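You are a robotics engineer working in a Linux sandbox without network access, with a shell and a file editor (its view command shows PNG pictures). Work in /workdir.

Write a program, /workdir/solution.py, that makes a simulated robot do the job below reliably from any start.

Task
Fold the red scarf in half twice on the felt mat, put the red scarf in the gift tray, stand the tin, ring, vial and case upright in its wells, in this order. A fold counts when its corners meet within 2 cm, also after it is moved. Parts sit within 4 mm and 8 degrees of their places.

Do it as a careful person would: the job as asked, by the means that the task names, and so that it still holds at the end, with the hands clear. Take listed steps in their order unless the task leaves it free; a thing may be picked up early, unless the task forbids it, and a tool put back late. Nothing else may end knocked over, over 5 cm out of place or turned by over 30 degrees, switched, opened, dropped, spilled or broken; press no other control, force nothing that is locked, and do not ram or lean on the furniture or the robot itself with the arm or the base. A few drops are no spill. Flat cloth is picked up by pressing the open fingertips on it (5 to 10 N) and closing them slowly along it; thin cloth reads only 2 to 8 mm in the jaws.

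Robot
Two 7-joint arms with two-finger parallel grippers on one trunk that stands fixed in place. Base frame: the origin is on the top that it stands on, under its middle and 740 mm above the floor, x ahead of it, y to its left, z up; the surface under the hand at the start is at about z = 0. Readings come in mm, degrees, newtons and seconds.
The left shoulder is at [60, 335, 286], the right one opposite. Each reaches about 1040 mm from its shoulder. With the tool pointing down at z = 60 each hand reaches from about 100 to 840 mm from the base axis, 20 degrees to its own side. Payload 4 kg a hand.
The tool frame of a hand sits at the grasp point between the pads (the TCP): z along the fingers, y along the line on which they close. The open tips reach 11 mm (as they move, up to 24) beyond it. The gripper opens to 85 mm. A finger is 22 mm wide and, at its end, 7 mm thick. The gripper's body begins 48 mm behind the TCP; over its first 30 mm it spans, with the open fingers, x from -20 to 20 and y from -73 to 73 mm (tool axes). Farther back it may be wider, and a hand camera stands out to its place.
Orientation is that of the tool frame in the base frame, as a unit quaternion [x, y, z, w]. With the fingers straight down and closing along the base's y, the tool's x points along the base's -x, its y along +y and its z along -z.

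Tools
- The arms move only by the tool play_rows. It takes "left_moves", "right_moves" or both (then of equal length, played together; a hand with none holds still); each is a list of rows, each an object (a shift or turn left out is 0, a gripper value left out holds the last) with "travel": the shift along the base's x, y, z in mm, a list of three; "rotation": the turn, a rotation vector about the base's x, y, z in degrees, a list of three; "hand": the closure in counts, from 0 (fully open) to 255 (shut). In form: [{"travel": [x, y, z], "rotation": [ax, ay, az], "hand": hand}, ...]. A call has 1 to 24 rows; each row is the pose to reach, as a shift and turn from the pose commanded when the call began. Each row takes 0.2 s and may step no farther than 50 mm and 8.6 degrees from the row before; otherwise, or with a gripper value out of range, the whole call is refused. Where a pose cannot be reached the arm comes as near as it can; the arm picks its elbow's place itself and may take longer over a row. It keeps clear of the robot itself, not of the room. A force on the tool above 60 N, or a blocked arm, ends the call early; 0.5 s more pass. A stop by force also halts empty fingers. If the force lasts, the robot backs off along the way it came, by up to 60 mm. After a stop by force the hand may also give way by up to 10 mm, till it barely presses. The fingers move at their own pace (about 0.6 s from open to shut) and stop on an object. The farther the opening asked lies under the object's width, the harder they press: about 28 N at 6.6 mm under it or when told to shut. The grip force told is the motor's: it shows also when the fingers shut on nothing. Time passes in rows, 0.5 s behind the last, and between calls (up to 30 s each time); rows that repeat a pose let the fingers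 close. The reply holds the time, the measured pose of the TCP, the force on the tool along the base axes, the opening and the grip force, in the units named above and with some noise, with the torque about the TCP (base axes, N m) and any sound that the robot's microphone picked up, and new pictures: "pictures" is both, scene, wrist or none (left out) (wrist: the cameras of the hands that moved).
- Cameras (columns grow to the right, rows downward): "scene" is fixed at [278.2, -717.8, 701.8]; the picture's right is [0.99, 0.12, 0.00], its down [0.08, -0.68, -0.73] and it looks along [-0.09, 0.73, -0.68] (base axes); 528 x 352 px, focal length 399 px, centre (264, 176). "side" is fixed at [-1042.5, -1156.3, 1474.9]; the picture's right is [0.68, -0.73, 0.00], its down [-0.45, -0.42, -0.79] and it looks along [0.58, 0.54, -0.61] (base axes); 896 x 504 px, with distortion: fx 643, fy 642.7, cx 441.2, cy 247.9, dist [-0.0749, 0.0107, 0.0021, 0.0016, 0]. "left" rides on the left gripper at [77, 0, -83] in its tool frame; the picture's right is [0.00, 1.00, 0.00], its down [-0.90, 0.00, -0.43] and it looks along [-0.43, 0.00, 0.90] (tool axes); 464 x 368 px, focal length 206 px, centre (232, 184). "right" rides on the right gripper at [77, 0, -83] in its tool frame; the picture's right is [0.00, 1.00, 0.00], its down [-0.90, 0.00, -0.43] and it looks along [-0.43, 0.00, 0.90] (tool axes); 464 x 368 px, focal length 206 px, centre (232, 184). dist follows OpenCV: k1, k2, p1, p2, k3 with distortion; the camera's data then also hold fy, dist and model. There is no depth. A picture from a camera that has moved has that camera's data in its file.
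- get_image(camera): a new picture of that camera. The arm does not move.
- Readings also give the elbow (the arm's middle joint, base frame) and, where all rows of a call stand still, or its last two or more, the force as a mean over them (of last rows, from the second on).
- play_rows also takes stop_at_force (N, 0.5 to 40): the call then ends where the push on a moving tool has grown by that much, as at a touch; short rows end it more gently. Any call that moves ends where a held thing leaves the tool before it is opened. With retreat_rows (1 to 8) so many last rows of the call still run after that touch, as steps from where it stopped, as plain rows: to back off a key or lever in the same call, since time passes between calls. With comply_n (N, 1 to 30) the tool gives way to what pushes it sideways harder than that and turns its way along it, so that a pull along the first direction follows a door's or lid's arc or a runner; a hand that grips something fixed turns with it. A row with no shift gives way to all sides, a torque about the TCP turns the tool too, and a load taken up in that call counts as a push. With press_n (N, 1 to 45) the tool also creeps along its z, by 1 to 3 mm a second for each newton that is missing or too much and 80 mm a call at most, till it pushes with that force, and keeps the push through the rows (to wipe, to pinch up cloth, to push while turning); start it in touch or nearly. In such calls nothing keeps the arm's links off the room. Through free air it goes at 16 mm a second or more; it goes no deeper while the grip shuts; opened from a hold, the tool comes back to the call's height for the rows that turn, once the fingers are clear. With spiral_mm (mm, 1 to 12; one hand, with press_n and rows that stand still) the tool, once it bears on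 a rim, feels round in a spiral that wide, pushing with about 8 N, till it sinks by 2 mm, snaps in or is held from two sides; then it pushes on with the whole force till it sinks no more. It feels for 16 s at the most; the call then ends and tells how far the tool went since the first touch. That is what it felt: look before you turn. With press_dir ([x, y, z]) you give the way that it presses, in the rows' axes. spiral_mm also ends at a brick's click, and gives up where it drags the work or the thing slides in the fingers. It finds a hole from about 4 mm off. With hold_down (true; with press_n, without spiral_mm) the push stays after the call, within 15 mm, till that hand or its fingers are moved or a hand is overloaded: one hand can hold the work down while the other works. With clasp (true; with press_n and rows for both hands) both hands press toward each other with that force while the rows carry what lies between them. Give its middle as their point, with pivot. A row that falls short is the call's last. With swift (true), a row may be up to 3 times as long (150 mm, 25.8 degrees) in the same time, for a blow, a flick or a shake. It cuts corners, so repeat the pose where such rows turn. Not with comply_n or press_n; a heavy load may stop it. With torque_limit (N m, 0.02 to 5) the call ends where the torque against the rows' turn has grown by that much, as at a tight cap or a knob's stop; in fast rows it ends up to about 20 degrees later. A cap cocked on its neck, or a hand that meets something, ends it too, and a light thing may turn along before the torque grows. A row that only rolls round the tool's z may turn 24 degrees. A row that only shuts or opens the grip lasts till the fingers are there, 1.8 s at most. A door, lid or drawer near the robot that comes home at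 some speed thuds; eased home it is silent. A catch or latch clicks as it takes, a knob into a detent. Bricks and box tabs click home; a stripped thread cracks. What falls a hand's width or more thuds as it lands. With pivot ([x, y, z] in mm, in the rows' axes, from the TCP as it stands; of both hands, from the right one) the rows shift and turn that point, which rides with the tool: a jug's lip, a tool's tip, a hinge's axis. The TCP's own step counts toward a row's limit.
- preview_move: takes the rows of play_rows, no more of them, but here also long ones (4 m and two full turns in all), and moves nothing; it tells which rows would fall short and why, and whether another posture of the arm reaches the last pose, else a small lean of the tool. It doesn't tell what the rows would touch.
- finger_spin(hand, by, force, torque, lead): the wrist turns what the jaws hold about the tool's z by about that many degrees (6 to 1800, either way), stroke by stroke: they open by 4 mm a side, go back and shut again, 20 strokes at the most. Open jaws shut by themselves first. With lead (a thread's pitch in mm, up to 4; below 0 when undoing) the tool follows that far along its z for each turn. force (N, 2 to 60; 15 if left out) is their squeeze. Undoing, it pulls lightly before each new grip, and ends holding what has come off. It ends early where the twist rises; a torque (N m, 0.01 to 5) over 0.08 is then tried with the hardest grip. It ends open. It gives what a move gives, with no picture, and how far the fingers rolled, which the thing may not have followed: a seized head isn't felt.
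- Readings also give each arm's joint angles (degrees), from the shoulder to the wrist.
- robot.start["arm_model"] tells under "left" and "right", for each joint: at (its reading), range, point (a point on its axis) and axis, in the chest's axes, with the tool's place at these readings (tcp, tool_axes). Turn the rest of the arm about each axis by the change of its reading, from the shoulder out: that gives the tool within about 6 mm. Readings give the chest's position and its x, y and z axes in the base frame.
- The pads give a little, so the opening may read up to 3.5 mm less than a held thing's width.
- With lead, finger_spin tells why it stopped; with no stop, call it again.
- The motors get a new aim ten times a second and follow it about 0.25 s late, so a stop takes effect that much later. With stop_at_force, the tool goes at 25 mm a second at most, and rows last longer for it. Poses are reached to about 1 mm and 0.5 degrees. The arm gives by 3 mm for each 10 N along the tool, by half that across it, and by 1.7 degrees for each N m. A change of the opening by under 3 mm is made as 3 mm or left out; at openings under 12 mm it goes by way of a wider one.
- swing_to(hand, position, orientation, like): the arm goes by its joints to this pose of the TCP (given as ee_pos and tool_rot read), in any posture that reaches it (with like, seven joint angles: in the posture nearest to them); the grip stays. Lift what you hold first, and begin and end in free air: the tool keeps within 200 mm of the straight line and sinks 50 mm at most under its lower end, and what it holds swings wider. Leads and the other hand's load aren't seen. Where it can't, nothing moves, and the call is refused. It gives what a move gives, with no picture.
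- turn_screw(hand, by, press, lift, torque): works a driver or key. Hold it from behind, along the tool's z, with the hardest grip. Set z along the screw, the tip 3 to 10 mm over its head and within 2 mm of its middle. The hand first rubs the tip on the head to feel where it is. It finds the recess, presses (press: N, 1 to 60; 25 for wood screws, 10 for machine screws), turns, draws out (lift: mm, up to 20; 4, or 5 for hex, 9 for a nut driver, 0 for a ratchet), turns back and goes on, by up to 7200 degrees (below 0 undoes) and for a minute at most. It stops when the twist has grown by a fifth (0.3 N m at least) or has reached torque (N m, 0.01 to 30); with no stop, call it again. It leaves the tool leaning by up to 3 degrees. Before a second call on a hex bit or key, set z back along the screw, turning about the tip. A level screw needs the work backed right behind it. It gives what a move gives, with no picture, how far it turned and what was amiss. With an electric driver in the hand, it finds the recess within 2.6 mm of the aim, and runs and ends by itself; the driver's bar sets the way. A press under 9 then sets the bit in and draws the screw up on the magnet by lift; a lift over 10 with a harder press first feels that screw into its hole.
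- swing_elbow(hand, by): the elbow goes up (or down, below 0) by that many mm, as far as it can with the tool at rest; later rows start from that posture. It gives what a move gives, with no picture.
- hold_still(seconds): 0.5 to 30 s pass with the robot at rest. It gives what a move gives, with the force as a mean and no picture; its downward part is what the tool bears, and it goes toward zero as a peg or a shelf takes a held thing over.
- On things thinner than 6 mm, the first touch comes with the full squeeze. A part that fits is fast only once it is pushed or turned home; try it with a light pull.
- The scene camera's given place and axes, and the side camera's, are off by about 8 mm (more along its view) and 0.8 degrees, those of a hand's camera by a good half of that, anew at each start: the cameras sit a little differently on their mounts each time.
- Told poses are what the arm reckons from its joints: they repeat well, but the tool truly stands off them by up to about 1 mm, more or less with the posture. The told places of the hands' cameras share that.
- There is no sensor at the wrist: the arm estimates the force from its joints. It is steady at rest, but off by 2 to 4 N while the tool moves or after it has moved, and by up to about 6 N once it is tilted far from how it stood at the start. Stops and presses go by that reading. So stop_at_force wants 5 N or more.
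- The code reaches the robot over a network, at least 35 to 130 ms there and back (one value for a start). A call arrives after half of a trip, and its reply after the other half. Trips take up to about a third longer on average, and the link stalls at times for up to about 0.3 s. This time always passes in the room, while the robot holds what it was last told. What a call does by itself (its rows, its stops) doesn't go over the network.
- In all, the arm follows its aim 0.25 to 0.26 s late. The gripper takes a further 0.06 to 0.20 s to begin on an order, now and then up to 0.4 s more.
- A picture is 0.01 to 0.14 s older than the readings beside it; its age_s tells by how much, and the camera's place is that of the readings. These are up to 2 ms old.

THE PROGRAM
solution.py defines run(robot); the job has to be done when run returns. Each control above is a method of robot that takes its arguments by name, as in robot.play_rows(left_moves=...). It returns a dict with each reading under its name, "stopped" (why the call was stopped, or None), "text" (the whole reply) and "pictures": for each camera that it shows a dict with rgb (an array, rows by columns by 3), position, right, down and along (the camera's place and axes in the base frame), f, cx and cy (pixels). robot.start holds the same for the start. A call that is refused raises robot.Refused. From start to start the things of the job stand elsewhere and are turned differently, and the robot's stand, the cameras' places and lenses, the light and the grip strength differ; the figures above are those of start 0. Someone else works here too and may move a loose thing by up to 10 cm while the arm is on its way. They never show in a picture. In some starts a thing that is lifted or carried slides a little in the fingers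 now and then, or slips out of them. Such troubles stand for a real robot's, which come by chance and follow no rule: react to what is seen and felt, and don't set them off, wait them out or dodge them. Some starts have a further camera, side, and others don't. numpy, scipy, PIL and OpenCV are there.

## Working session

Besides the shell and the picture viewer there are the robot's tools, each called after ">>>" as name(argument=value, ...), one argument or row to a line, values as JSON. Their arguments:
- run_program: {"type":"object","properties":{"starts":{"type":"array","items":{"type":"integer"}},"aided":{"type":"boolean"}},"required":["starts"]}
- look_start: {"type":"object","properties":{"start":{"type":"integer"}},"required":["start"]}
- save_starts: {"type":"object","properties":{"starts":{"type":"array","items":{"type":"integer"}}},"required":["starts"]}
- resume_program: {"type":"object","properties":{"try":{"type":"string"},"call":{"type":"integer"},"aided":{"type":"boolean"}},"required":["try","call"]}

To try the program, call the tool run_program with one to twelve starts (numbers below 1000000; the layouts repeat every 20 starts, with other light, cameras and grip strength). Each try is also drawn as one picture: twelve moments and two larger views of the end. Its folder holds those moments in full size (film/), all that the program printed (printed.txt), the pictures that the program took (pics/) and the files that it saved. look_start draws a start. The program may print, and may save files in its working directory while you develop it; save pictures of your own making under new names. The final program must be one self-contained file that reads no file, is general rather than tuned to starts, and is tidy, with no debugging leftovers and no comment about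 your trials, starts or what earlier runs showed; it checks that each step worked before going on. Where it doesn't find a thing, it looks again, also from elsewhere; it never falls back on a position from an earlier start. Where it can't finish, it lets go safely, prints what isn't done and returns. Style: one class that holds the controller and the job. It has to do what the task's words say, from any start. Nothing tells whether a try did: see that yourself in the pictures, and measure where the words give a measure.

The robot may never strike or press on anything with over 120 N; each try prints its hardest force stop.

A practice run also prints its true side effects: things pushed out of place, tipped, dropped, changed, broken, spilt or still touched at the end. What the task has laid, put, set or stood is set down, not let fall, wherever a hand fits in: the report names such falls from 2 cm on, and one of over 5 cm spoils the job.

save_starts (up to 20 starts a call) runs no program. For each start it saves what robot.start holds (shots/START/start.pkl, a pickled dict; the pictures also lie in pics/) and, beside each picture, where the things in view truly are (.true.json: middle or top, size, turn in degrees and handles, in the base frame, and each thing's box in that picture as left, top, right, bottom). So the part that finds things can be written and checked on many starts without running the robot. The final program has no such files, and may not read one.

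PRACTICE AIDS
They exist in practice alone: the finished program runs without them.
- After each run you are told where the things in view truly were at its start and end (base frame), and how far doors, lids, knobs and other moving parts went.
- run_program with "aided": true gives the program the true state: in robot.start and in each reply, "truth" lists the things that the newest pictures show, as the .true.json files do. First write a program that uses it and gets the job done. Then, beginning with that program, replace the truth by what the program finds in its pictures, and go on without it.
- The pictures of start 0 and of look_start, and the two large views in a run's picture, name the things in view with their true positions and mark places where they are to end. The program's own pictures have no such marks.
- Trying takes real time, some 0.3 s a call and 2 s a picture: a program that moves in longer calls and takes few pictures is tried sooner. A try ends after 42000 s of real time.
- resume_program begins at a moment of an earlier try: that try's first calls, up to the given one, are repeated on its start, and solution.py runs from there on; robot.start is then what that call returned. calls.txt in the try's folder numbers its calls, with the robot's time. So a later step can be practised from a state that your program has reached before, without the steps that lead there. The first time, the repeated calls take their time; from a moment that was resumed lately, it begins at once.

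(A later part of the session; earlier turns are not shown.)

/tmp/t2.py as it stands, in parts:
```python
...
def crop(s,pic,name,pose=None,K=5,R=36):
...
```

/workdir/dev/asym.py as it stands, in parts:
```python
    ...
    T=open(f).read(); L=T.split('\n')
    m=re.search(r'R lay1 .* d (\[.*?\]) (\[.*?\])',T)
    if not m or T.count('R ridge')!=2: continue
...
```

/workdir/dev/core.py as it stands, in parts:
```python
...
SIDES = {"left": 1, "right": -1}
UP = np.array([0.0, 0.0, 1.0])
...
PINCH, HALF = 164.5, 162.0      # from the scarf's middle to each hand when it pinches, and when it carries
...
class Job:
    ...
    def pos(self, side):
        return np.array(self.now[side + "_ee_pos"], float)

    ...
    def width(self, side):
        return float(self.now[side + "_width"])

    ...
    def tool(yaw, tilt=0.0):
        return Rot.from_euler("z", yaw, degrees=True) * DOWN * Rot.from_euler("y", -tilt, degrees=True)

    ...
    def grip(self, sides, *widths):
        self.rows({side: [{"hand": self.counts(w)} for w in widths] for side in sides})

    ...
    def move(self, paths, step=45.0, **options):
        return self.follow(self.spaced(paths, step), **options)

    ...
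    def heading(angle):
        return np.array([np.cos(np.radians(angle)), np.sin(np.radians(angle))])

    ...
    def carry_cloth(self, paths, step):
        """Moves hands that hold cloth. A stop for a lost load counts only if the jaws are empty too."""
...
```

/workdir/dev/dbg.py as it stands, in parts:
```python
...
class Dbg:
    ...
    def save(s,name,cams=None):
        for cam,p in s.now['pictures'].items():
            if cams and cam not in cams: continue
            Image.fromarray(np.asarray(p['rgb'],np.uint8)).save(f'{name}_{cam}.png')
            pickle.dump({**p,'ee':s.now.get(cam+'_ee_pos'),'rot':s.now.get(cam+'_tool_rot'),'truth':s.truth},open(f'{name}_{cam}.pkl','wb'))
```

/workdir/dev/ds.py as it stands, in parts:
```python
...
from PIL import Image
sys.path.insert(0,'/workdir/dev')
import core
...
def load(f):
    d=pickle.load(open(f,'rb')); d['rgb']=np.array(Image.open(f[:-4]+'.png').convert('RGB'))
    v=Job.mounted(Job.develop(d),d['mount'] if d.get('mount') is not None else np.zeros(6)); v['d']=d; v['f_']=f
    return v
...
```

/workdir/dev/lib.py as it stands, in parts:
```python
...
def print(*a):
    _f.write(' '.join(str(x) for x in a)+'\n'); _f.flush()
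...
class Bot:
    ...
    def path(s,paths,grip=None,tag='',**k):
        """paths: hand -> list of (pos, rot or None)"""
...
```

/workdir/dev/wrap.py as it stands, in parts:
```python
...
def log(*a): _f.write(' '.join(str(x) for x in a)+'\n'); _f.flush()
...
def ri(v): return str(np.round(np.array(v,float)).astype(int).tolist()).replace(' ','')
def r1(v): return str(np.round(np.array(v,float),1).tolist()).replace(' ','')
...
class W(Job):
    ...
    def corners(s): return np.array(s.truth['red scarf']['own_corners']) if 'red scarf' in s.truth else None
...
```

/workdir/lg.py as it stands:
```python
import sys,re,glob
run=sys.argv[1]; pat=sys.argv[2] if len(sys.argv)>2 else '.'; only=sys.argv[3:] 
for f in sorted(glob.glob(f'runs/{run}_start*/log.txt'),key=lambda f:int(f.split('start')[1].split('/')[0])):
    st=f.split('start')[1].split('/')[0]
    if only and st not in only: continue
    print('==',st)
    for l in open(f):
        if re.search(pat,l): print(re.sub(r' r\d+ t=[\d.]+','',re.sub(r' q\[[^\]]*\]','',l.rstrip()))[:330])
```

View /tmp/a.png

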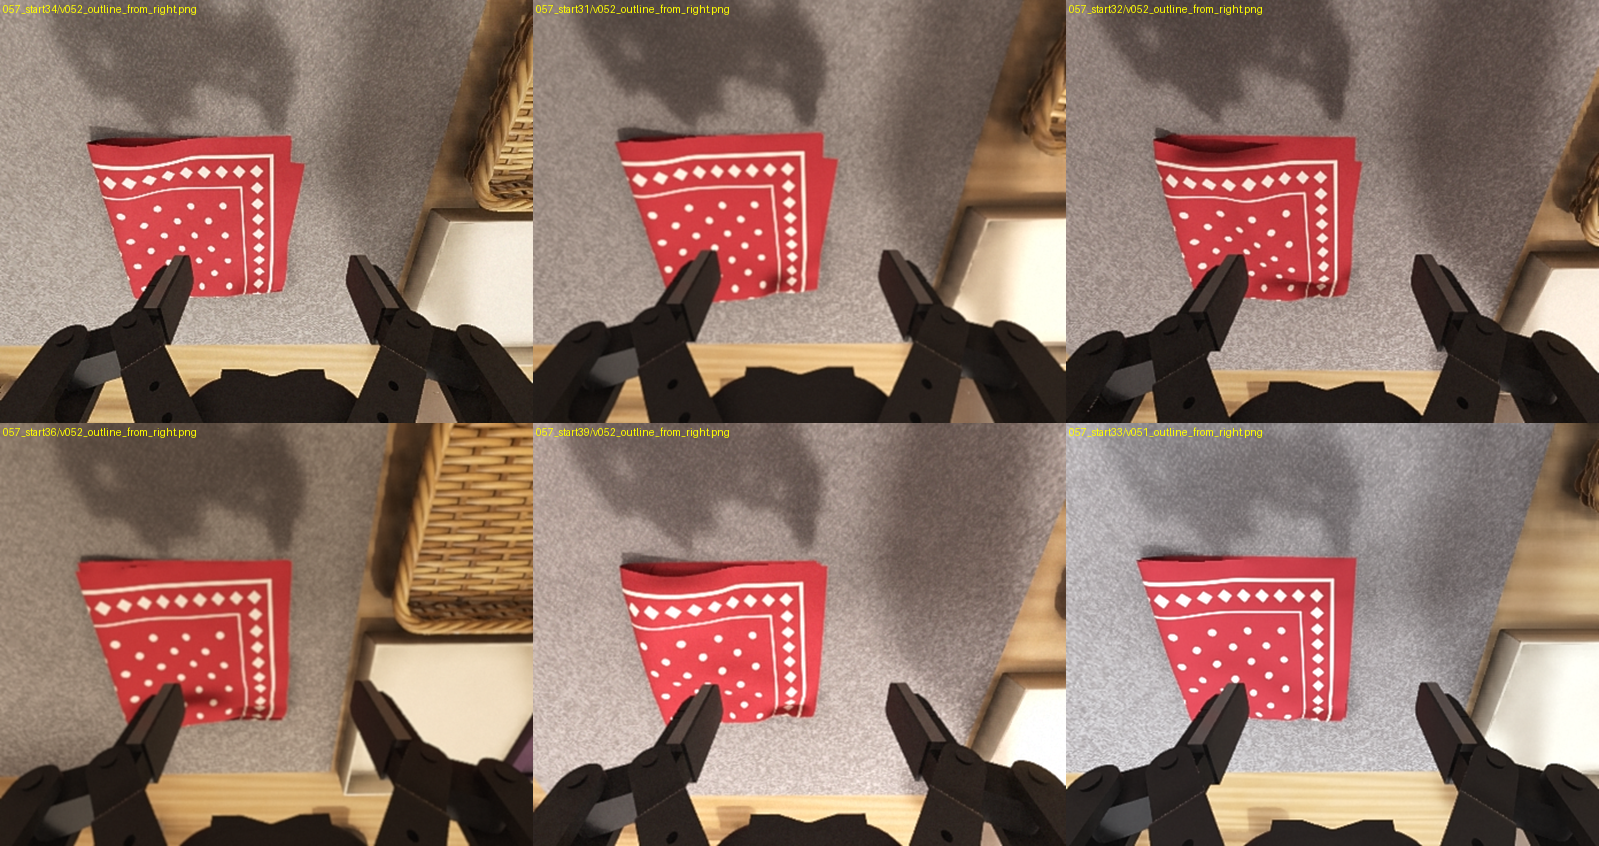

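```bash
cd /workdir && python3 lg.py 039 '^R (flip|plough|lifted|tray)' | cut -c1-100 | head -70; cat dev/exp4.py
```

```text
== 1
== 2
R flip [[0,3],[1,10],[-2,0],[-13,-2]] z [4,3,4,4] max 18 top 25 op 0.25
R plough [[10,-6],[10,-6],[8,-6],[-3,-5]] z [10,3,3,4] max 14 top 26 op 0.24
R plough [[-7,-6],[-2,-2],[-7,-6],[-10,-9]] z [12,3,4,11] max 13 top 33 op 0.21
R lifted 39 w2.1 [[0,0],[4,4],[0,0],[-4,-4]] z [61,52,53,58] max 13 top 79 op 0.16
R tray [[4,-4],[3,6],[-3,2],[-3,-4]] z [13,4,9,12] max 14 top 34 op 0.21
== 3
R flip [[2,8],[-5,10],[-8,1],[-16,-1]] z [3,3,4,4] max 20 top 27 op 0.26
R plough [[11,-8],[4,-8],[2,-8],[-6,-8]] z [17,3,3,4] max 21 top 27 op 0.26
R plough [[2,1],[-1,-2],[-8,-9],[-11,-13]] z [11,4,4,20] max 22 top 40 op 0.22
R lifted 39 w2.4 [[6,6],[4,4],[-4,-4],[-5,-6]] z [55,49,49,62] max 19 top 84 op 0.16
R tray [[8,7],[0,6],[-7,0],[-1,-13]] z [6,4,4,11] max 22 top 37 op 0.22
== 5
R flip [[1,6],[-5,11],[-6,0],[-15,-1]] z [4,3,3,5] max 17 top 39 op 0.25
R plough [[10,-7],[4,-4],[4,-5],[-5,-5]] z [20,3,3,5] max 21 top 39 op 0.25
R plough [[-7,-4],[-3,0],[-11,-7],[-15,-12]] z [5,4,4,11] max 18 top 39 op 0.21
R lifted 38 w3.2 [[2,2],[6,6],[-3,-2],[-6,-6]] z [51,49,49,56] max 18 top 83 op 0.15
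R tray [[4,-1],[4,9],[-4,0],[-4,-7]] z [4,4,4,7] max 18 top 46 op 0.21
== 7
R flip [[-1,6],[0,13],[-1,1],[-16,-2]] z [4,3,3,4] max 22 top 25 op 0.25
R plough [[9,-8],[9,-5],[9,-8],[-6,-6]] z [18,3,3,4] max 21 top 24 op 0.24
R plough [[-9,-9],[0,-1],[-8,-7],[-10,-9]] z [25,3,5,6] max 25 top 33 op 0.22
R lifted 15 w2.1 [[-17,10],[48,-33],[-15,12],[-17,10]] z [71,3,51,51] max 103 top 76 op 0.22
R plough [[-2,-22],[9,-14],[-7,-16],[-10,-15]] z [4,3,4,4] max 19 top 28 op 0.21
R lifted 21 w1.6 [[-23,29],[22,-12],[2,-9],[0,-7]] z [61,3,4,4] max 84 top 70 op 0.22
R tray [[0,-122],[8,50],[-2,88],[-5,-16]] z [4,6,3,27] max 211 top 80 op 0.21
== 8
R flip [[3,5],[-2,8],[0,-1],[-5,2]] z [4,3,4,4] max 9 top 26 op 0.25
R plough [[12,-5],[7,-2],[10,-1],[5,-3]] z [12,3,3,4] max 11 top 27 op 0.24
R plough [[-6,-6],[-4,-3],[-9,-8],[-9,-8]] z [9,5,5,9] max 8 top 38 op 0.2
R lifted 43 w2.3 [[1,1],[3,3],[-2,-2],[-2,-2]] z [57,52,52,56] max 8 top 84 op 0.15
R tray [[3,0],[1,6],[-2,-2],[-1,-4]] z [4,7,4,6] max 9 top 43 op 0.21
== 10
R flip [[-1,2],[-4,8],[-2,0],[-4,3]] z [5,3,4,4] max 8 top 26 op 0.25
R plough [[9,-5],[5,-5],[8,-5],[6,-5]] z [5,3,3,4] max 4 top 25 op 0.25
R plough [[-8,-6],[-9,-5],[-14,-11],[-11,-9]] z [7,6,8,9] max 8 top 40 op 0.2
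R lifted 40 w2.8 [[2,2],[2,2],[-4,-4],[-1,0]] z [53,51,53,54] max 9 top 84 op 0.16
R tray [[2,2],[0,4],[-4,-4],[0,-2]] z [5,5,4,6] max 10 top 34 op 0.21
== 13
R flip [[-4,4],[-1,13],[0,7],[-17,-1]] z [4,3,4,4] max 21 top 26 op 0.26
R plough [[6,-5],[8,-5],[9,-6],[-8,-6]] z [7,3,4,3] max 17 top 26 op 0.26
R plough [[-10,-8],[0,-4],[-8,-6],[-13,-11]] z [4,3,4,7] max 15 top 37 op 0.22
R lifted 41 w2.9 [[-2,-1],[8,4],[0,1],[-6,-4]] z [52,50,52,55] max 17 top 85 op 0.16
R tray [[-1,0],[4,-7],[2,1],[-4,6]] z [4,4,4,6] max 15 top 38 op 0.22
== 17
R flip [[0,4],[-5,8],[-1,0],[0,6]] z [5,3,4,4] max 9 top 23 op 0.25
R plough [[11,-5],[4,-4],[9,-5],[10,-4]] z [5,3,3,6] max 7 top 23 op 0.25
R plough [[-8,-5],[-1,-2],[-10,-9],[-7,-5]] z [8,3,4,5] max 11 top 38 op 0.21
R lifted 21 w1.9 [[-15,13],[46,-35],[-16,9],[-15,14]] z [54,3,47,51] max 93 top 86 op 0.21
R tray [[-3,-2],[19,2],[-11,0],[-6,0]] z [9,4,5,6] max 30 top 39 op 0.21
== 18
R flip [[1,17],[-9,9],[-9,-1],[-16,2]] z [4,3,4,4] max 23 top 51 op 0.24
R plough [[13,6],[0,-3],[1,-3],[-5,-5]] z [18,3,3,4] max 25 top 51 op 0.24
R plough [[12,42],[1,-1],[-7,-9],[-6,-8]] z [53,4,5,14] max 73 top 53 op 0.21
R lifted 33 w2.9 [[3,33],[4,-6],[-3,-14],[-3,-13]] z [93,51,52,62] max 63 top 93 op 0.15
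R tray [[24,18],[-6,1],[-12,-8],[-8,-10]] z [58,4,4,14] max 70 top 58 op 0.21
== 180
R flip [[2,8],[-16,13],[-18,-1],[-4,11]] z [3,3,3,3] max 22 top 30 op 0.25
R plough [[11,-6],[-7,-5],[-8,-7],[6,-4]] z [4,3,3,3] max 19 top 29 op 0.25
R plough [[-2,-3],[-5,-6],[-5,-13],[-3,-3]] z [4,4,3,4] max 10 top 36 op 0.21
R lifted 39 w2.5 [[2,3],[-2,1],[-2,-7],[2,3]] z [50,51,50,51] max 10 top 81 op 0.16
R tray [[2,1],[-2,3],[-2,-8],[2,3]] z [5,4,4,5] max 11 top 36 op 0.21
== 760
R flip [[1,5],[-7,8],[-1,0],[-9,2]] z [4,3,4,4] max 10 top 35 op 0.25
R plough [[10,-6],[2,-4],[9,-4],[1,-4]] z [12,3,3,4] max 12 top 35 op 0.24
R plough [[-6,-5],[-1,-2],[-7,-7],[-8,-8]] z [13,3,4,8] max 12 top 36 op 0.2
R lifted 38 w2.4 [[-1,0],[5,3],[-2,-1],[-3,-2]] z [60,49,51,55] max 13 top 79 op 0.15
R tray [[3,-4],[2,6],[-3,1],[-1,-3]] z [10,5,6,5] max 11 top 41 op 0.2
from wrap import *
RUN=int(re.findall(r'/(\d+)_start',os.getcwd())[-1])
def resumed(robot,cls=W):
    base=pickle.load(open('/workdir/shots/0/start.pkl','rb'))
    class R:
        def __getattr__(s,k): return getattr(robot,k)
    r=R(); r.start={**base,**robot.start}; b=cls(r); b.scarf={h:np.array([400,353,0.]) for h in SIDES}
    b.rows({'right':[{}]},pictures='scene')
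    return b
def flip(s,O,slope=26,rho=.9,drift=50,lift=.7,yaw1=90,step=25,chunks=1,extra=(),endz=40,z0=36,ypow=1,tilt=0,name=''):
    at=lambda x,y,z: np.r_[O+[x,y],z]
    P=s.corners()[:,:2]-O; M=P*[1,-1]
    def note(t):
        Q=s.corners()-np.r_[O,0]; log('R',t,'d0',ri(Q[0,:2]-M[0]),'d3-d0',ri(Q[3,:2]-M[3]-Q[0,:2]+M[0]),'z',ri(Q[[0,3],2]),'d1',ri(Q[1,:2]-P[1]),'top',s.truth['red scarf']['top_z'],'w',s.width('left'))
    log('R var',name,'pre',ri(P[0]-P[3]))
    path=[]
    for ph in np.arange(1,13)/12:
        bulge,d=rho*HALF*np.sin(np.pi*ph),drift*ph
        ahead,up=bulge*s.heading(slope)+(d,lift*d)
        path.append((at(ahead,HALF*np.cos(np.pi*ph)+2*ph,z0+up),s.tool(270-(270-yaw1)*ph**ypow,tilt*ph)))
    for k,c in enumerate(np.array_split(np.arange(12),chunks)):
        s.carry_cloth({'left':[path[i] for i in c]+([at(0,2-HALF,endz)] if chunks==1 and not extra else [])},step)
        if chunks>1: note(f'c{k}')
    if chunks>1 or extra:
        for p in extra: s.carry_cloth({'left':[at(*p)]},step); note(str(p))
        s.carry_cloth({'left':[at(0,2-HALF,endz)]},step)
    s.rows({'left':[{}]}); note('END')
```

```bash
cd /workdir && python3 - <<'E'
from PIL import Image
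import glob
ims=[]
for s in (34,32,24,38,29,36):
    f=sorted(glob.glob(f'runs/057_start{s}/v*stow_scarf*png'))[-1]; print(f)
    ims.append(Image.open(f).crop((110,40,360,250)).resize((500,420),Image.LANCZOS))
o=Image.new('RGB',(1500,840))
for i,m in enumerate(ims): o.paste(m,(i%3*500,i//3*420))
o.save('/tmp/a.png')
E
grep -E '^\[[0-9]+ (stow_scarf|take_corners|plough|left_behind|shut)' runs/057_start34/log.txt | sed -e 's/ q\[[^]]*\]//' | cut -c1-200
```

```text
runs/057_start34/v067_stow_scarf_right.png
runs/057_start32/v067_stow_scarf_right.png
runs/057_start24/v066_stow_scarf_right.png
runs/057_start38/v070_stow_scarf_right.png
runs/057_start29/v068_stow_scarf_right.png
runs/057_start36/v067_stow_scarf_right.png
[36 shut ] r26 t=81.0 l[400.8,216.5,28.2] F[1,1,8] w1.6 g21 r[401.0,-111.4,28.5] F[-3,0,7] w2.9 g2 q[27,38,-8,114,11,28,-127] S[[237,235,3],[235,-125,3],[565,-128,3],[564,232,3]] top17 op0.92
[37 shut ] r7 t=82.4 r[400.9,-111.4,28.5] F[-2,0,3] w1.6 g22 S[[237,235,3],[237,-126,3],[563,-129,3],[563,232,3]] top17 op0.92
[53 plough ] r2 t=118.9 r[457.0,-70.1,60.8] F[0,-1,-1] w64.0 g0
[54 plough ] r2 t=119.7 r[457.1,-70.3,26.5] F[0,0,0] w64.0 g0
[55 plough ] r7 t=121.8 r[461.0,-73.4,22.0] F[1,-7,9] w67.6 g6
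[56 plough ] r26 t=125.4 r[409.1,-17.2,28.9] F[3,-3,13] w6.8 g5 S[[413,-17,5],[414,-19,3],[410,-20,6],[396,-41,5]] top41 op0.2
[57 shut ] r12 t=126.2 r[409.1,-17.1,29.1] F[3,-3,14] w3.1 g15 S[[412,-16,6],[413,-18,3],[409,-19,6],[395,-39,6]] top41 op0.2
[58 take_corners ] r29 t=128.6 r[364.4,22.2,76.6] F[-2,0,-1] w2.9 g15 S[[367,24,53],[368,21,49],[364,21,53],[351,-1,53]] top86 op0.15
[59 left_behind ] r7 t=129.4 r[364.6,22.1,76.2] F[-2,0,0] w2.9 g15 S[[367,24,52],[368,21,48],[364,21,53],[351,0,53]] top86 op0.15
[60 stow_scarf ] r22 t=131.8 r[321.4,65.0,270.0] F[0,2,-1] w2.9 g15 S[[324,67,246],[325,64,242],[321,64,247],[308,43,246]] top280 op0.09
[61 stow_scarf ] r32 t=135.2 r[380.4,-246.9,269.7] F[-2,2,-2] w2.9 g16 S[[382,-250,246],[381,-252,242],[380,-248,246],[356,-237,248]] top280 op0.09
[62 stow_scarf ] r14 t=136.8 r[380.7,-246.9,269.6] F[-2,2,-2] w2.9 g15
[63 stow_scarf ] r39 t=140.9 r[260.6,-367.4,32.3] F[1,1,1] w2.9 g15 S[[257,-368,9],[256,-371,5],[256,-367,9],[232,-355,15]] top47 op0.2
[64 stow_scarf ] r10 t=142.1 r[260.6,-367.4,32.8] F[0,1,0] w24.8 g0 S[[259,-371,5],[255,-372,4],[256,-368,5],[232,-357,5]] top42 op0.21 tray[292,-377,15]y-90t0
[65 stow_scarf ] r9 t=143.3 r[267.1,-359.0,109.6] F[-1,0,-2] w24.8 g0 S[[261,-372,5],[255,-372,4],[257,-368,5],[232,-357,4]] top43 op0.21
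[66 stow_scarf ] r2 t=145.3 r[319.7,-334.9,220.4] F[-2,0,-3] w85.2 g0
[67 stow_scarf ] r1 t=146.2 r[319.6,-334.8,219.9] F[-1,0,-3] w85.2 g0
```

View /tmp/a.png

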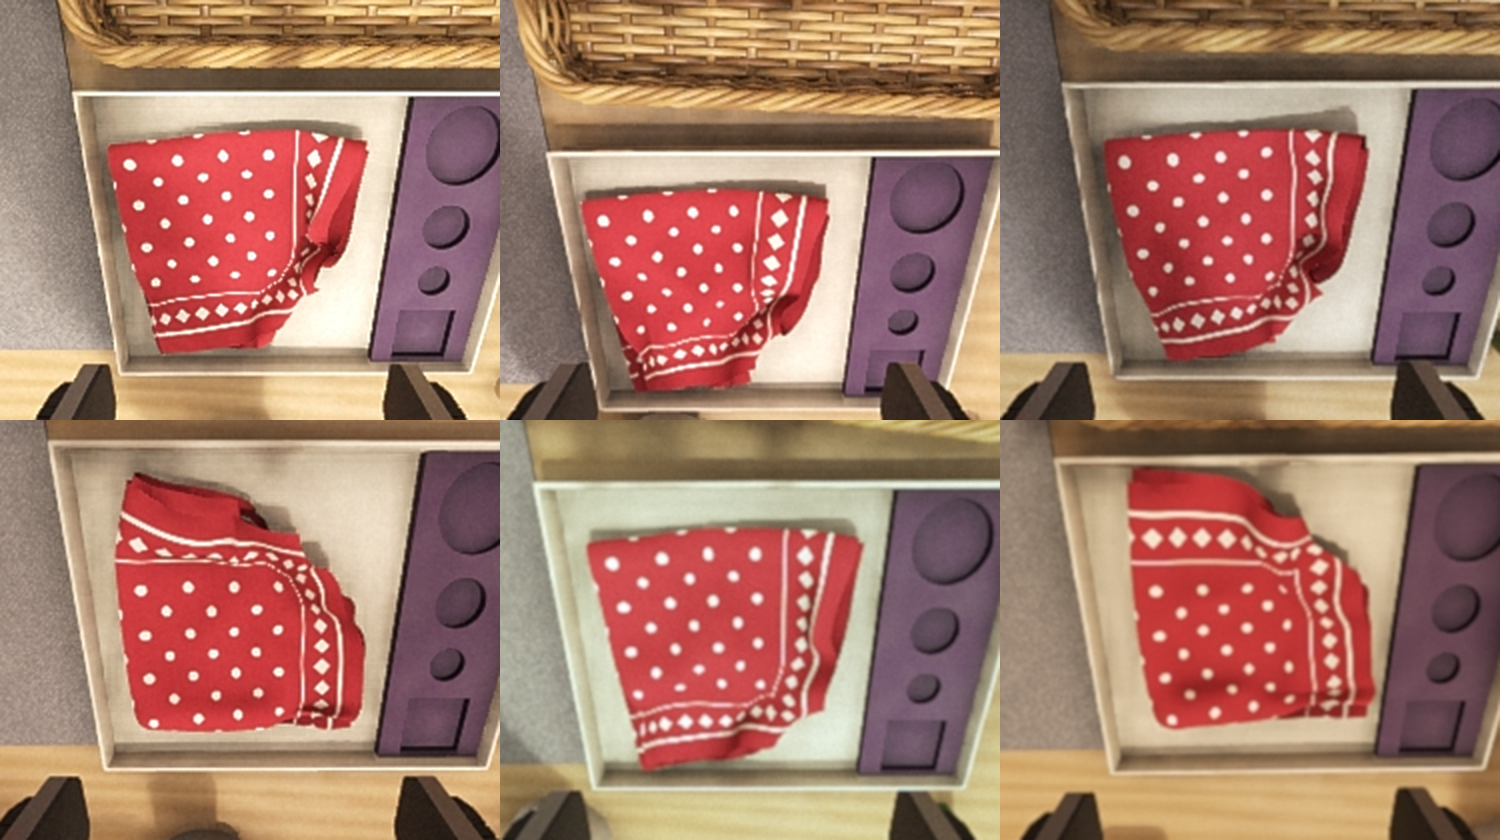

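```bash
cd /workdir && for r in 041 042 043 044 045 046 047 048 049 050; do python3 lg.py $r '^R ' | grep -v == | cut -c3-110; done; python3 lg.py 052 '^R (var|lay1|flip)' | sed 's/lay1 .* d /d /; s/ z .*max/ max/; s/ op.*//' | paste - - - - | cut -c1-150;  python3 lg.py 051 '^R (var|lay1|flip)' | sed 's/lay1 .* d /d /; s/ z .*max/ max/; s/ op.*//' | tr '\n' ' ' | sed 's/==/\n/g' | cut -c1-150
```

```text
var {'chunks': 6} pre [-13,8]
c0 d0 [3,362] d3-d0 [6,-22] z [3,4] d1 [0,0] top 62.0 w 1.6
c1 d0 [4,362] d3-d0 [3,-22] z [3,7] d1 [0,0] top 90.0 w 1.6
c2 d0 [54,295] d3-d0 [-7,-34] z [3,3] d1 [0,0] top 104.0 w 1.6
c3 d0 [86,186] d3-d0 [-22,-34] z [3,3] d1 [0,0] top 102.0 w 1.6
c4 d0 [74,88] d3-d0 [-24,-24] z [4,3] d1 [0,0] top 84.0 w 1.6
c5 d0 [41,31] d3-d0 [-25,-18] z [4,3] d1 [0,0] top 59.0 w 1.6
END d0 [-1,-3] d3-d0 [-28,-15] z [5,4] d1 [0,0] top 29.0 w 1.6
var {'slope': 42} pre [-13,8]
END d0 [-2,-4] d3-d0 [-21,-10] z [4,4] d1 [0,0] top 27.0 w 1.6
var {'extra': [(0, -157, 45), (80, -135, 90), (110, -90, 110), (50, -157, 70)]} pre [-13,8]
(0, -157, 45) d0 [-2,-5] d3-d0 [-28,-14] z [4,4] d1 [0,0] top 33.0 w 1.6
(80, -135, 90) d0 [4,3] d3-d0 [-33,-20] z [4,4] d1 [0,0] top 78.0 w 1.6
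(110, -90, 110) d0 [11,13] d3-d0 [-41,-24] z [4,13] d1 [0,0] top 98.0 w 1.6
(50, -157, 70) d0 [20,9] d3-d0 [-44,-25] z [4,4] d1 [0,0] top 57.0 w 1.6
END d0 [0,-7] d3-d0 [-31,-14] z [4,4] d1 [0,0] top 36.0 w 1.6
var {'yaw1': 135} pre [-13,8]
END d0 [-2,-8] d3-d0 [-40,-25] z [4,3] d1 [0,0] top 28.0 w 1.6
var {'rho': 1.0, 'drift': 25} pre [-13,8]
END d0 [1,-3] d3-d0 [-30,-17] z [4,4] d1 [0,0] top 27.0 w 1.6
var {'step': 49} pre [-13,8]
END d0 [-1,-4] d3-d0 [-29,-16] z [4,4] d1 [0,0] top 28.0 w 1.6
var {'yaw1': 45} pre [-13,8]
END d0 [-12,-16] d3-d0 [-19,-8] z [11,4] d1 [0,-1] top 39.0 w 1.6
var {'yaw1': 10} pre [-13,8]
END d0 [-27,-24] d3-d0 [-8,3] z [3,4] d1 [0,-1] top 49.0 w 1.6
var {'yaw1': 45, 'slope': 42} pre [-13,8]
END d0 [-11,-11] d3-d0 [-10,-3] z [22,4] d1 [0,0] top 44.0 w 1.6
var {'yaw1': 90, 'ypow': 0.5} pre [-13,8]
END d0 [-4,-7] d3-d0 [-18,-8] z [4,4] d1 [-6,1] top 28.0 w 1.6
== 1	R var 18.4 15.9 7.4	R d [-1,6] [-11,6]	== 3
R var 12.0 15.2 9.0	R d [-5,5] [-13,6]	R flip [[2,6],[-17,6],[-7,-1],[-10,1]] max 19 top 25	== 100
R var 19.3 20.6 6.8	R d [-10,11] [4,11]	R flip [[2,20],[-5,13],[-12,-1],[-3,33]] max 35 top 29	== 180
R var 15.8 17.3 9.0	R d [-12,12] [2,12]	R flip [[-6,2],[0,17],[-1,7],[-23,-2]] max 30 top 26	== 260
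R var 16.0 16.2 9.0	== 300	R var 14.1 14.7 9.0	== 460
R var 28.6 31.4 5.0	R d [-10,9] [1,9]	R flip [[1,9],[-4,10],[-7,0],[-4,9]] max 12 top 29	== 480
R var 17.0 16.5 8.3	R d [-9,13] [7,13]	R flip [[2,20],[-1,14],[-8,-1],[-4,27]] max 28 top 32	== 500
R var 21.0 22.5 5.7	R d [-3,6] [-1,6]	R flip [[0,13],[-21,8],[-22,0],[-13,9]] max 26 top 30	== 520
R var 32.7 32.6 5.0	R d [-12,8] [-2,7]	R flip [[1,5],[-4,9],[-5,0],[-6,6]] max 9 top 24	== 540
R var 16.3 16.1 8.8	R d [-25,24] [-27,30]	R flip [[-32,1],[-16,41],[-2,0],[-22,37]] max 43 top 46	== 560
R var 16.4 17.5 8.7	R d [-1,2] [-30,20]	R flip [[-1,4],[-38,22],[-9,0],[-7,0]] max 41 top 31	

 240 R var 40.0 1.0 180.0 False 0.0 R d [-8,5] [-7,6] R flip [[-1,7],[-9,7],[-5,-1],[-4,6]] max 9 top 23 
 260 R var 26.0 0.55 180.0 False 0.0 
 280 R var 38.0 0.65 185.0 False 0.0 R d [-4,4] [-5,3] R flip [[1,1],[-1,7],[0,2],[-13,-1]] max 14 top 30 
 300 R var 40.0 1.0 180.0 False 8.0 R d [0,12] [2,11] R flip [[0,17],[-11,15],[-19,-1],[-3,26]] max 32 top 26 
 320 R var 26.0 0.55 180.0 False 8.0 R d [-1,7] [4,7] R flip [[-3,0],[0,18],[-11,4],[-18,-1]] max 26 top 24 
 340 R var 38.0 0.65 185.0 False 8.0 R d [-11,7] [0,7] R flip [[-1,2],[-3,11],[-6,3],[-12,0]] max 14 top 31 
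 360 R var 40.0 1.0 180.0 False 0.0 R d [-9,3] [-15,3] R flip [[-7,4],[-12,9],[-1,5],[-15,0]] max 15 top 39 
 380 R var 26.0 0.55 180.0 False 0.0 R d [-4,6] [-4,6] R flip [[-1,3],[-6,15],[-6,6],[-14,0]] max 17 top 23 
 400 R var 38.0 0.65 185.0 False 0.0 R d [-12,9] [0,9] R flip [[-8,0],[2,8],[1,-1],[-15,-1]] max 19 top 24 
 420 R var 40.0 1.0 180.0 False 8.0 R d [-11,9] [0,8] R flip [[-4,-1],[0,7],[-1,-1],[-13,0]] max 15 top 28 
 440 R var 26.0 0.55 180.0 False 8.0 R d [-2,5] [-4,4] R flip [[-1,0],[-4,11],[-2,6],[-10,0]] max 13 top 23 
 460 R var 38.0 0.65 185.0 False 8.0 R d [-8,10] [3,10] R flip [[0,5],[-13,12],[-20,0],[-13,4]] max 21 top 31 
```

```bash
cd /workdir && for s in 34 31 32 24 22 38; do grep -E '^\[[0-9]+ (fold_again|outline_from)' runs/057_start$s/log.txt | sed -e 's/ q\[[^]]*\]//' | cut -c1-62 | sed -n 5,6p; done; cat > dev/exp6.py <<'E'
from wrap import *
RUN=int(re.findall(r'/(\d+)_start',os.getcwd())[-1])
def resumed(robot,cls=W):
    base=pickle.load(open('/workdir/shots/0/start.pkl','rb'))
    class R:
        def __getattr__(s,k): return getattr(robot,k)
    r=R(); r.start={**base,**robot.start}; b=cls(r); b.strength={h:25. for h in SIDES}
    b.rows({'right':[{}]},pictures='scene')
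    return b
BASE=[(78,14,166),(65,24,169),(51,32,173),(35,38,177),(18,42,182),(0,43,187),(-17,42,191),(-32,38,194),(-45,34,195),(-55,28,194),(-64,22,188),(-73,17,177)]
TAUT=[(89,15,163),(85,27,163),(76,38,165),(62,44,167),(42,45,172),(20,44,180),(0,43,187)]+BASE[6:]
def flip(s,path=BASE,k=0.,roll=0.,lead=0.,step=25,chunks=1,endz=20,yawlin=False,name=''):
    O=s.pos('left')[:2]-[0,HALF]; P=s.corners()[:,:2]-O
    def note(t):
        Q=s.corners()-np.r_[O,0]; log('R',name,t,'pre',ri(P[0]-P[3]),'C0',ri(Q[0]),'C3-C0',ri(Q[3]-Q[0]),'d1',ri(Q[1,:2]-P[1]),'top',s.truth['red scarf']['top_z'],'w',s.width('left'))
    rows=[]; n=len(path)
    for i,(b,e,r) in enumerate(list(path)+[(-90,np.degrees(np.arcsin(endz/163)),163)]):
        p=np.r_[O+r*np.cos(np.radians(e))*s.heading(b),4+r*np.sin(np.radians(e))]
        ph=min(1,(i+1)/n); yaw=270-180*ph if yawlin else 180+b
        yaw-=lead*np.sin(np.pi*(90-b)/180)
        u=np.clip((-b)/60,0,1)
        rot=Rot.from_rotvec(np.r_[s.heading(b-90),0]*np.radians(k*e))*Rot.from_rotvec(np.r_[s.heading(b),0]*np.radians(roll*u))*s.tool(yaw)
        rows.append((p-16*rot.apply(UP),rot))
    for j,c in enumerate(np.array_split(np.arange(len(rows)),chunks)):
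        s.carry_cloth({'left':[rows[i] for i in c]},step)
        if chunks>1: note(f'c{j}')
    s.rows({'left':[{}]}); note('END')
    log('R z',r1(rows[5][1].apply(UP)),r1(rows[-1][1].apply(UP)))
    s.grip(['left'],26.); s.move({'left':[s.pos('left')+70*UP]}); s.rows({'left':[{}]},pictures='scene'); note('rel')
E
cat > solution.py <<'E'
import sys; sys.path.insert(0,'/workdir/dev')
from exp6 import *
V={58:dict(yawlin=True),59:dict(path=TAUT),60:dict(k=.7),61:dict(path=TAUT,k=.7),62:dict(yawlin=True,roll=35)}
def run(robot):
    flip(resumed(robot),name=str(V[RUN]).replace(str(TAUT),'TAUT'),**V[RUN])
E
```

```text
[45 fold_again ] r19 t=100.5 r[420.9,-361.9,239.6] F[0,1,0] w8
[46 fold_again ] r38 t=105.9 l[363.3,-60.3,70.4] F[-2,1,-1] w1
[45 fold_again ] r12 t=93.4 r[419.7,-361.9,239.8] F[0,0,0] w85
[46 fold_again ] r34 t=98.8 l[367.0,-59.4,70.5] F[0,2,0] w1.7 
[45 fold_again ] r12 t=94.2 r[419.5,-362.3,239.7] F[0,1,0] w85
[46 fold_again ] r32 t=99.5 l[362.7,-61.0,71.3] F[0,-1,1] w1.6
[44 fold_again ] r14 t=92.6 r[420.2,-362.0,240.1] F[0,1,-1] w8
[45 fold_again ] r33 t=97.9 l[363.0,-63.3,70.8] F[1,0,0] w1.6 
[45 fold_again ] r13 t=96.5 r[420.1,-334.4,240.0] F[-1,4,4] w8
[46 fold_again ] r30 t=101.9 l[362.6,-27.6,71.0] F[1,0,0] w1.7
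[44 fold_again ] r14 t=103.6 r[419.7,-133.8,240.4] F[-1,0,-1] 
[45 fold_again ] r32 t=109.0 l[361.1,165.3,71.1] F[1,-1,1] w1.
```

>>> resume_program(
  try="057_start34",
  call=45,
  aided=true,
)

```text
start 34: the program ran to its end; ended at 112 s after 7 calls; force stops 0; side effects: none; picture: runs/058_start34/film.png
truly, at the start (base frame, mm): red scarf middle [400.0, 53.0, 3.0], its own corners [[220.0, 233.0, 3.0], [220.0, -127.0, 3.0], [580.0, -127.0, 3.0], [580.0, 233.0, 3.0]], 100% lying open; felt mat top [460.0, 73.0, 3.0], turned 90.0 degrees; gift tray top [292.0, -338.0, 4.0], turned 90.0 degrees; hair pin tin middle [150.0, -597.0, 13.0], turned -50.0 degrees; wooden scarf ring middle [526.0, -609.0, 13.0], turned 136.0 degrees; glitter vial middle [460.0, -618.0, 21.0], turned 139.0 degrees; brooch case middle [388.0, -598.0, 15.0], turned -114.0 degrees; gift tray middle [292.0, -378.0, 15.0], turned -90.0 degrees; small wicker basket middle [496.0, -387.0, 20.0], turned -90.0 degrees; bare hair stick middle [232.0, -747.0, 22.0], turned -90.0 degrees; bare hair stick middle [232.0, -785.0, 22.0], turned -90.0 degrees; stick rest middle [210.0, -785.0, 11.0], turned -90.0 degrees; bare hair stick middle [232.0, -823.0, 22.0], turned -90.0 degrees
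truly, at the end (base frame, mm): red scarf middle [383.0, 3.0, 7.0], its own corners [[470.0, -86.0, 4.0], [470.0, -77.0, 3.0], [470.0, -81.0, 4.0], [447.0, -99.0, 3.0]], 26% lying open; felt mat top [460.0, 73.0, 3.0], turned 90.0 degrees; gift tray top [292.0, -338.0, 4.0], turned 90.0 degrees; hair pin tin middle [150.0, -597.0, 13.0], turned -50.0 degrees; wooden scarf ring middle [526.0, -609.0, 13.0], turned 136.0 degrees; glitter vial middle [460.0, -618.0, 21.0], turned 139.0 degrees; brooch case middle [388.0, -598.0, 15.0], turned -114.0 degrees; small wicker basket middle [496.0, -387.0, 20.0], turned -90.0 degrees; gift tray middle [292.0, -378.0, 15.0], turned -90.0 degrees
```

>>> resume_program(
  try="057_start34",
  call=45,
  aided=true,
)

```text
start 34: the program ran to its end; ended at 113 s after 7 calls; force stops 0; side effects: none; picture: runs/059_start34/film.png
truly, at the start (base frame, mm): red scarf middle [400.0, 53.0, 3.0], its own corners [[220.0, 233.0, 3.0], [220.0, -127.0, 3.0], [580.0, -127.0, 3.0], [580.0, 233.0, 3.0]], 100% lying open; felt mat top [460.0, 73.0, 3.0], turned 90.0 degrees; gift tray top [292.0, -338.0, 4.0], turned 90.0 degrees; hair pin tin middle [150.0, -597.0, 13.0], turned -50.0 degrees; wooden scarf ring middle [526.0, -609.0, 13.0], turned 136.0 degrees; glitter vial middle [460.0, -618.0, 21.0], turned 139.0 degrees; brooch case middle [388.0, -598.0, 15.0], turned -114.0 degrees; gift tray middle [292.0, -378.0, 15.0], turned -90.0 degrees; small wicker basket middle [496.0, -387.0, 20.0], turned -90.0 degrees; bare hair stick middle [232.0, -747.0, 22.0], turned -90.0 degrees; bare hair stick middle [232.0, -785.0, 22.0], turned -90.0 degrees; stick rest middle [210.0, -785.0, 11.0],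 turned -90.0 degrees; bare hair stick middle [232.0, -823.0, 22.0], turned -90.0 degrees
truly, at the end (base frame, mm): red scarf middle [383.0, 2.0, 8.0], its own corners [[466.0, -89.0, 4.0], [473.0, -74.0, 4.0], [472.0, -78.0, 4.0], [458.0, -91.0, 4.0]], 26% lying open; felt mat top [460.0, 73.0, 3.0], turned 90.0 degrees; gift tray top [292.0, -338.0, 4.0], turned 90.0 degrees; hair pin tin middle [150.0, -597.0, 13.0], turned -50.0 degrees; wooden scarf ring middle [526.0, -609.0, 13.0], turned 136.0 degrees; glitter vial middle [460.0, -618.0, 21.0], turned 139.0 degrees; brooch case middle [388.0, -598.0, 15.0], turned -114.0 degrees; small wicker basket middle [496.0, -387.0, 20.0], turned -90.0 degrees; gift tray middle [292.0, -378.0, 15.0], turned -90.0 degrees
```

>>> resume_program(
  try="057_start34",
  call=45,
  aided=true,
)

```text
start 34: the program ran to its end; ended at 113 s after 7 calls; force stops 0; side effects: none; picture: runs/060_start34/film.png
truly, at the start (base frame, mm): red scarf middle [400.0, 53.0, 3.0], its own corners [[220.0, 233.0, 3.0], [220.0, -127.0, 3.0], [580.0, -127.0, 3.0], [580.0, 233.0, 3.0]], 100% lying open; felt mat top [460.0, 73.0, 3.0], turned 90.0 degrees; gift tray top [292.0, -338.0, 4.0], turned 90.0 degrees; hair pin tin middle [150.0, -597.0, 13.0], turned -50.0 degrees; wooden scarf ring middle [526.0, -609.0, 13.0], turned 136.0 degrees; glitter vial middle [460.0, -618.0, 21.0], turned 139.0 degrees; brooch case middle [388.0, -598.0, 15.0], turned -114.0 degrees; gift tray middle [292.0, -378.0, 15.0], turned -90.0 degrees; small wicker basket middle [496.0, -387.0, 20.0], turned -90.0 degrees; bare hair stick middle [232.0, -747.0, 22.0], turned -90.0 degrees; bare hair stick middle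 [232.0, -785.0, 22.0], turned -90.0 degrees; stick rest middle [210.0, -785.0, 11.0], turned -90.0 degrees; bare hair stick middle [232.0, -823.0, 22.0], turned -90.0 degrees
truly, at the end (base frame, mm): red scarf middle [383.0, 5.0, 6.0], its own corners [[470.0, -84.0, 4.0], [470.0, -77.0, 3.0], [470.0, -81.0, 4.0], [453.0, -92.0, 4.0]], 26% lying open; felt mat top [460.0, 73.0, 3.0], turned 90.0 degrees; gift tray top [292.0, -338.0, 4.0], turned 90.0 degrees; hair pin tin middle [150.0, -597.0, 13.0], turned -50.0 degrees; wooden scarf ring middle [526.0, -609.0, 13.0], turned 136.0 degrees; glitter vial middle [460.0, -618.0, 21.0], turned 139.0 degrees; brooch case middle [388.0, -598.0, 15.0], turned -114.0 degrees; small wicker basket middle [496.0, -387.0, 20.0], turned -90.0 degrees; gift tray middle [292.0, -378.0, 15.0], turned -90.0 degrees
```

>>> resume_program(
  try="057_start34",
  call=45,
  aided=true,
)

```text
start 34: the program ran to its end; ended at 113 s after 7 calls; force stops 0; side effects: none; picture: runs/061_start34/film.png
truly, at the start (base frame, mm): red scarf middle [400.0, 53.0, 3.0], its own corners [[220.0, 233.0, 3.0], [220.0, -127.0, 3.0], [580.0, -127.0, 3.0], [580.0, 233.0, 3.0]], 100% lying open; felt mat top [460.0, 73.0, 3.0], turned 90.0 degrees; gift tray top [292.0, -338.0, 4.0], turned 90.0 degrees; hair pin tin middle [150.0, -597.0, 13.0], turned -50.0 degrees; wooden scarf ring middle [526.0, -609.0, 13.0], turned 136.0 degrees; glitter vial middle [460.0, -618.0, 21.0], turned 139.0 degrees; brooch case middle [388.0, -598.0, 15.0], turned -114.0 degrees; gift tray middle [292.0, -378.0, 15.0], turned -90.0 degrees; small wicker basket middle [496.0, -387.0, 20.0], turned -90.0 degrees;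 bare hair stick middle [232.0, -747.0, 22.0], turned -90.0 degrees; bare hair stick middle [232.0, -785.0, 22.0], turned -90.0 degrees; stick rest middle [210.0, -785.0, 11.0], turned -90.0 degrees; bare hair stick middle [232.0, -823.0, 22.0], turned -90.0 degrees
truly, at the end (base frame, mm): red scarf middle [382.0, 5.0, 6.0], its own corners [[468.0, -84.0, 4.0], [472.0, -74.0, 4.0], [471.0, -79.0, 4.0], [453.0, -91.0, 4.0]], 27% lying open; felt mat top [460.0, 73.0, 3.0], turned 90.0 degrees; gift tray top [292.0, -338.0, 4.0], turned 90.0 degrees; hair pin tin middle [150.0, -597.0, 13.0], turned -50.0 degrees; wooden scarf ring middle [526.0, -609.0, 13.0], turned 136.0 degrees; glitter vial middle [460.0, -618.0, 21.0], turned 139.0 degrees; brooch case middle [388.0, -598.0, 15.0], turned -114.0 degrees; small wicker basket middle [496.0, -387.0, 20.0], turned -90.0 degrees; gift tray middle [292.0, -378.0, 15.0], turned -90.0 degrees
```

>>> resume_program(
  try="057_start34",
  call=45,
  aided=true,
)

```text
start 34: the program ran to its end; ended at 113 s after 7 calls; force stops 0; side effects: none; picture: runs/062_start34/film.png
truly, at the start (base frame, mm): red scarf middle [400.0, 53.0, 3.0], its own corners [[220.0, 233.0, 3.0], [220.0, -127.0, 3.0], [580.0, -127.0, 3.0], [580.0, 233.0, 3.0]], 100% lying open; felt mat top [460.0, 73.0, 3.0], turned 90.0 degrees; gift tray top [292.0, -338.0, 4.0], turned 90.0 degrees; hair pin tin middle [150.0, -597.0, 13.0], turned -50.0 degrees; wooden scarf ring middle [526.0, -609.0, 13.0], turned 136.0 degrees; glitter vial middle [460.0, -618.0, 21.0], turned 139.0 degrees; brooch case middle [388.0, -598.0, 15.0], turned -114.0 degrees; gift tray middle [292.0, -378.0, 15.0], turned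 -90.0 degrees; small wicker basket middle [496.0, -387.0, 20.0], turned -90.0 degrees; bare hair stick middle [232.0, -747.0, 22.0], turned -90.0 degrees; bare hair stick middle [232.0, -785.0, 22.0], turned -90.0 degrees; stick rest middle [210.0, -785.0, 11.0], turned -90.0 degrees; bare hair stick middle [232.0, -823.0, 22.0], turned -90.0 degrees
truly, at the end (base frame, mm): red scarf middle [385.0, 5.0, 7.0], its own corners [[474.0, -82.0, 4.0], [470.0, -77.0, 3.0], [470.0, -81.0, 4.0], [455.0, -91.0, 4.0]], 25% lying open; felt mat top [460.0, 73.0, 3.0], turned 90.0 degrees; gift tray top [292.0, -338.0, 4.0], turned 90.0 degrees; hair pin tin middle [150.0, -597.0, 13.0], turned -50.0 degrees; wooden scarf ring middle [526.0, -609.0, 13.0], turned 136.0 degrees; glitter vial middle [460.0, -618.0, 21.0], turned 139.0 degrees; brooch case middle [388.0, -598.0, 15.0], turned -114.0 degrees; small wicker basket middle [496.0, -387.0, 20.0], turned -90.0 degrees; gift tray middle [292.0, -378.0, 15.0], turned -90.0 degrees
```

```bash
cd /workdir; grep -h '^R' runs/05[89]_*/log.txt runs/06[012]_*/log.txt | cut -c3-
```

```text
{'yawlin': True} END pre [0,3] C0 [159,-187,4] C3-C0 [-23,-12,-1] d1 [-1,0] top 28.0 w 1.6
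z [0.0,0.0,-1.0] [0.0,0.0,-1.0]
{'yawlin': True} rel pre [0,3] C0 [160,-186,4] C3-C0 [-23,-13,-1] d1 [-1,0] top 28.0 w 25.6
{'path': TAUT} END pre [0,3] C0 [152,-191,4] C3-C0 [-6,-1,0] d1 [2,3] top 26.0 w 1.6
z [0.0,0.0,-1.0] [0.0,0.0,-1.0]
{'path': TAUT} rel pre [0,3] C0 [156,-189,4] C3-C0 [-8,-2,0] d1 [2,3] top 25.0 w 25.6
{'k': 0.7} END pre [0,3] C0 [160,-184,4] C3-C0 [-18,-8,0] d1 [-1,0] top 26.0 w 1.6
z [0.5,0.0,-0.9] [0.0,-0.1,-1.0]
{'k': 0.7} rel pre [0,3] C0 [160,-184,4] C3-C0 [-17,-8,0] d1 [-1,0] top 26.0 w 25.6
{'path': TAUT, 'k': 0.7} END pre [0,3] C0 [159,-184,4] C3-C0 [-16,-8,0] d1 [1,3] top 25.0 w 1.6
z [0.5,0.2,-0.9] [0.0,-0.1,-1.0]
{'path': TAUT, 'k': 0.7} rel pre [0,3] C0 [158,-184,4] C3-C0 [-15,-7,0] d1 [1,3] top 25.0 w 25.6
{'yawlin': True, 'roll': 35} END pre [0,3] C0 [164,-182,4] C3-C0 [-19,-9,0] d1 [-1,0] top 27.0 w 1.6
z [0.0,0.0,-1.0] [0.6,-0.0,-0.8]
{'yawlin': True, 'roll': 35} rel pre [0,3] C0 [164,-182,4] C3-C0 [-19,-9,0] d1 [-1,0] top 25.0 w 25.6
```

```bash
cd /workdir; sed -i "/log('R z'/d; s/s.rows({'left':\[{}\]}); note('END')/pass/" dev/exp6.py; for s in 36 39 26 29; do grep -E '^\[[0-9]+ (fold_again)' runs/057_start$s/log.txt | cut -c1-52 | sed -n 3,3p; done; cat > solution.py <<'E'
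import sys; sys.path.insert(0,'/workdir/dev')
from exp6 import *
def run(robot):
    flip(resumed(robot),name=f'{START} TAUT',path=TAUT)
E
```

```text
[45 fold_again ] r16 t=99.8 r[420.2,-184.1,240.5] F[
[45 fold_again ] r17 t=96.1 r[418.6,-361.8,239.8] F[
[45 fold_again ] r13 t=99.0 r[419.5,-399.6,239.8] F[
[45 fold_again ] r14 t=94.7 r[419.5,-449.2,240.1] F[
```

>>> resume_program(
  try="057_start31",
  call=45,
  aided=true,
)

```text
start 31: the program ran to its end; ended at 105 s after 6 calls; force stops 0; side effects: none; picture: runs/063_start31/film.png
truly, at the start (base frame, mm): red scarf middle [400.0, 53.0, 3.0], its own corners [[220.0, 233.0, 3.0], [220.0, -127.0, 3.0], [580.0, -127.0, 3.0], [580.0, 233.0, 3.0]], 100% lying open; felt mat top [460.0, 73.0, 3.0], turned 90.0 degrees; gift tray top [292.0, -337.0, 4.0], turned 90.0 degrees; hair pin tin middle [389.0, -616.0, 13.0], turned -72.0 degrees; wooden scarf ring middle [167.0, -580.0, 13.0], turned 93.0 degrees; glitter vial middle [100.0, -637.0, 21.0], turned 35.0 degrees; brooch case middle [513.0, -626.0, 15.0], turned 39.0 degrees; bare hair stick middle [232.0, -746.0, 22.0], turned -90.0 degrees; bare hair stick middle [232.0, -784.0, 22.0], turned -90.0 degrees; stick rest middle [210.0, -785.0, 11.0], turned -90.0 degrees; bare hair stick middle [232.0, -822.0, 22.0], turned -90.0 degrees; spacer bead middle [160.0, -930.0, 8.0], turned -90.0 degrees; pearl bead middle [210.0, -930.0, 11.0], turned -90.0 degrees; pearl bead middle [260.0, -930.0, 11.0], turned -90.0 degrees
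truly, at the end (base frame, mm): red scarf middle [380.0, 3.0, 7.0], its own corners [[462.0, -87.0, 5.0], [471.0, -73.0, 3.0], [473.0, -76.0, 4.0], [450.0, -92.0, 3.0]], 26% lying open; felt mat top [460.0, 73.0, 3.0], turned 90.0 degrees; gift tray top [292.0, -337.0, 4.0], turned 90.0 degrees; hair pin tin middle [389.0, -616.0, 13.0], turned -72.0 degrees; wooden scarf ring middle [167.0, -580.0, 13.0], turned 93.0 degrees; glitter vial middle [100.0, -637.0, 21.0], turned 35.0 degrees; brooch case middle [513.0, -626.0, 15.0], turned 39.0 degrees; small wicker basket middle [522.0, -391.0, 20.0], turned -99.0 degrees; gift tray middle [292.0, -377.0, 15.0], turned -90.0 degrees
```

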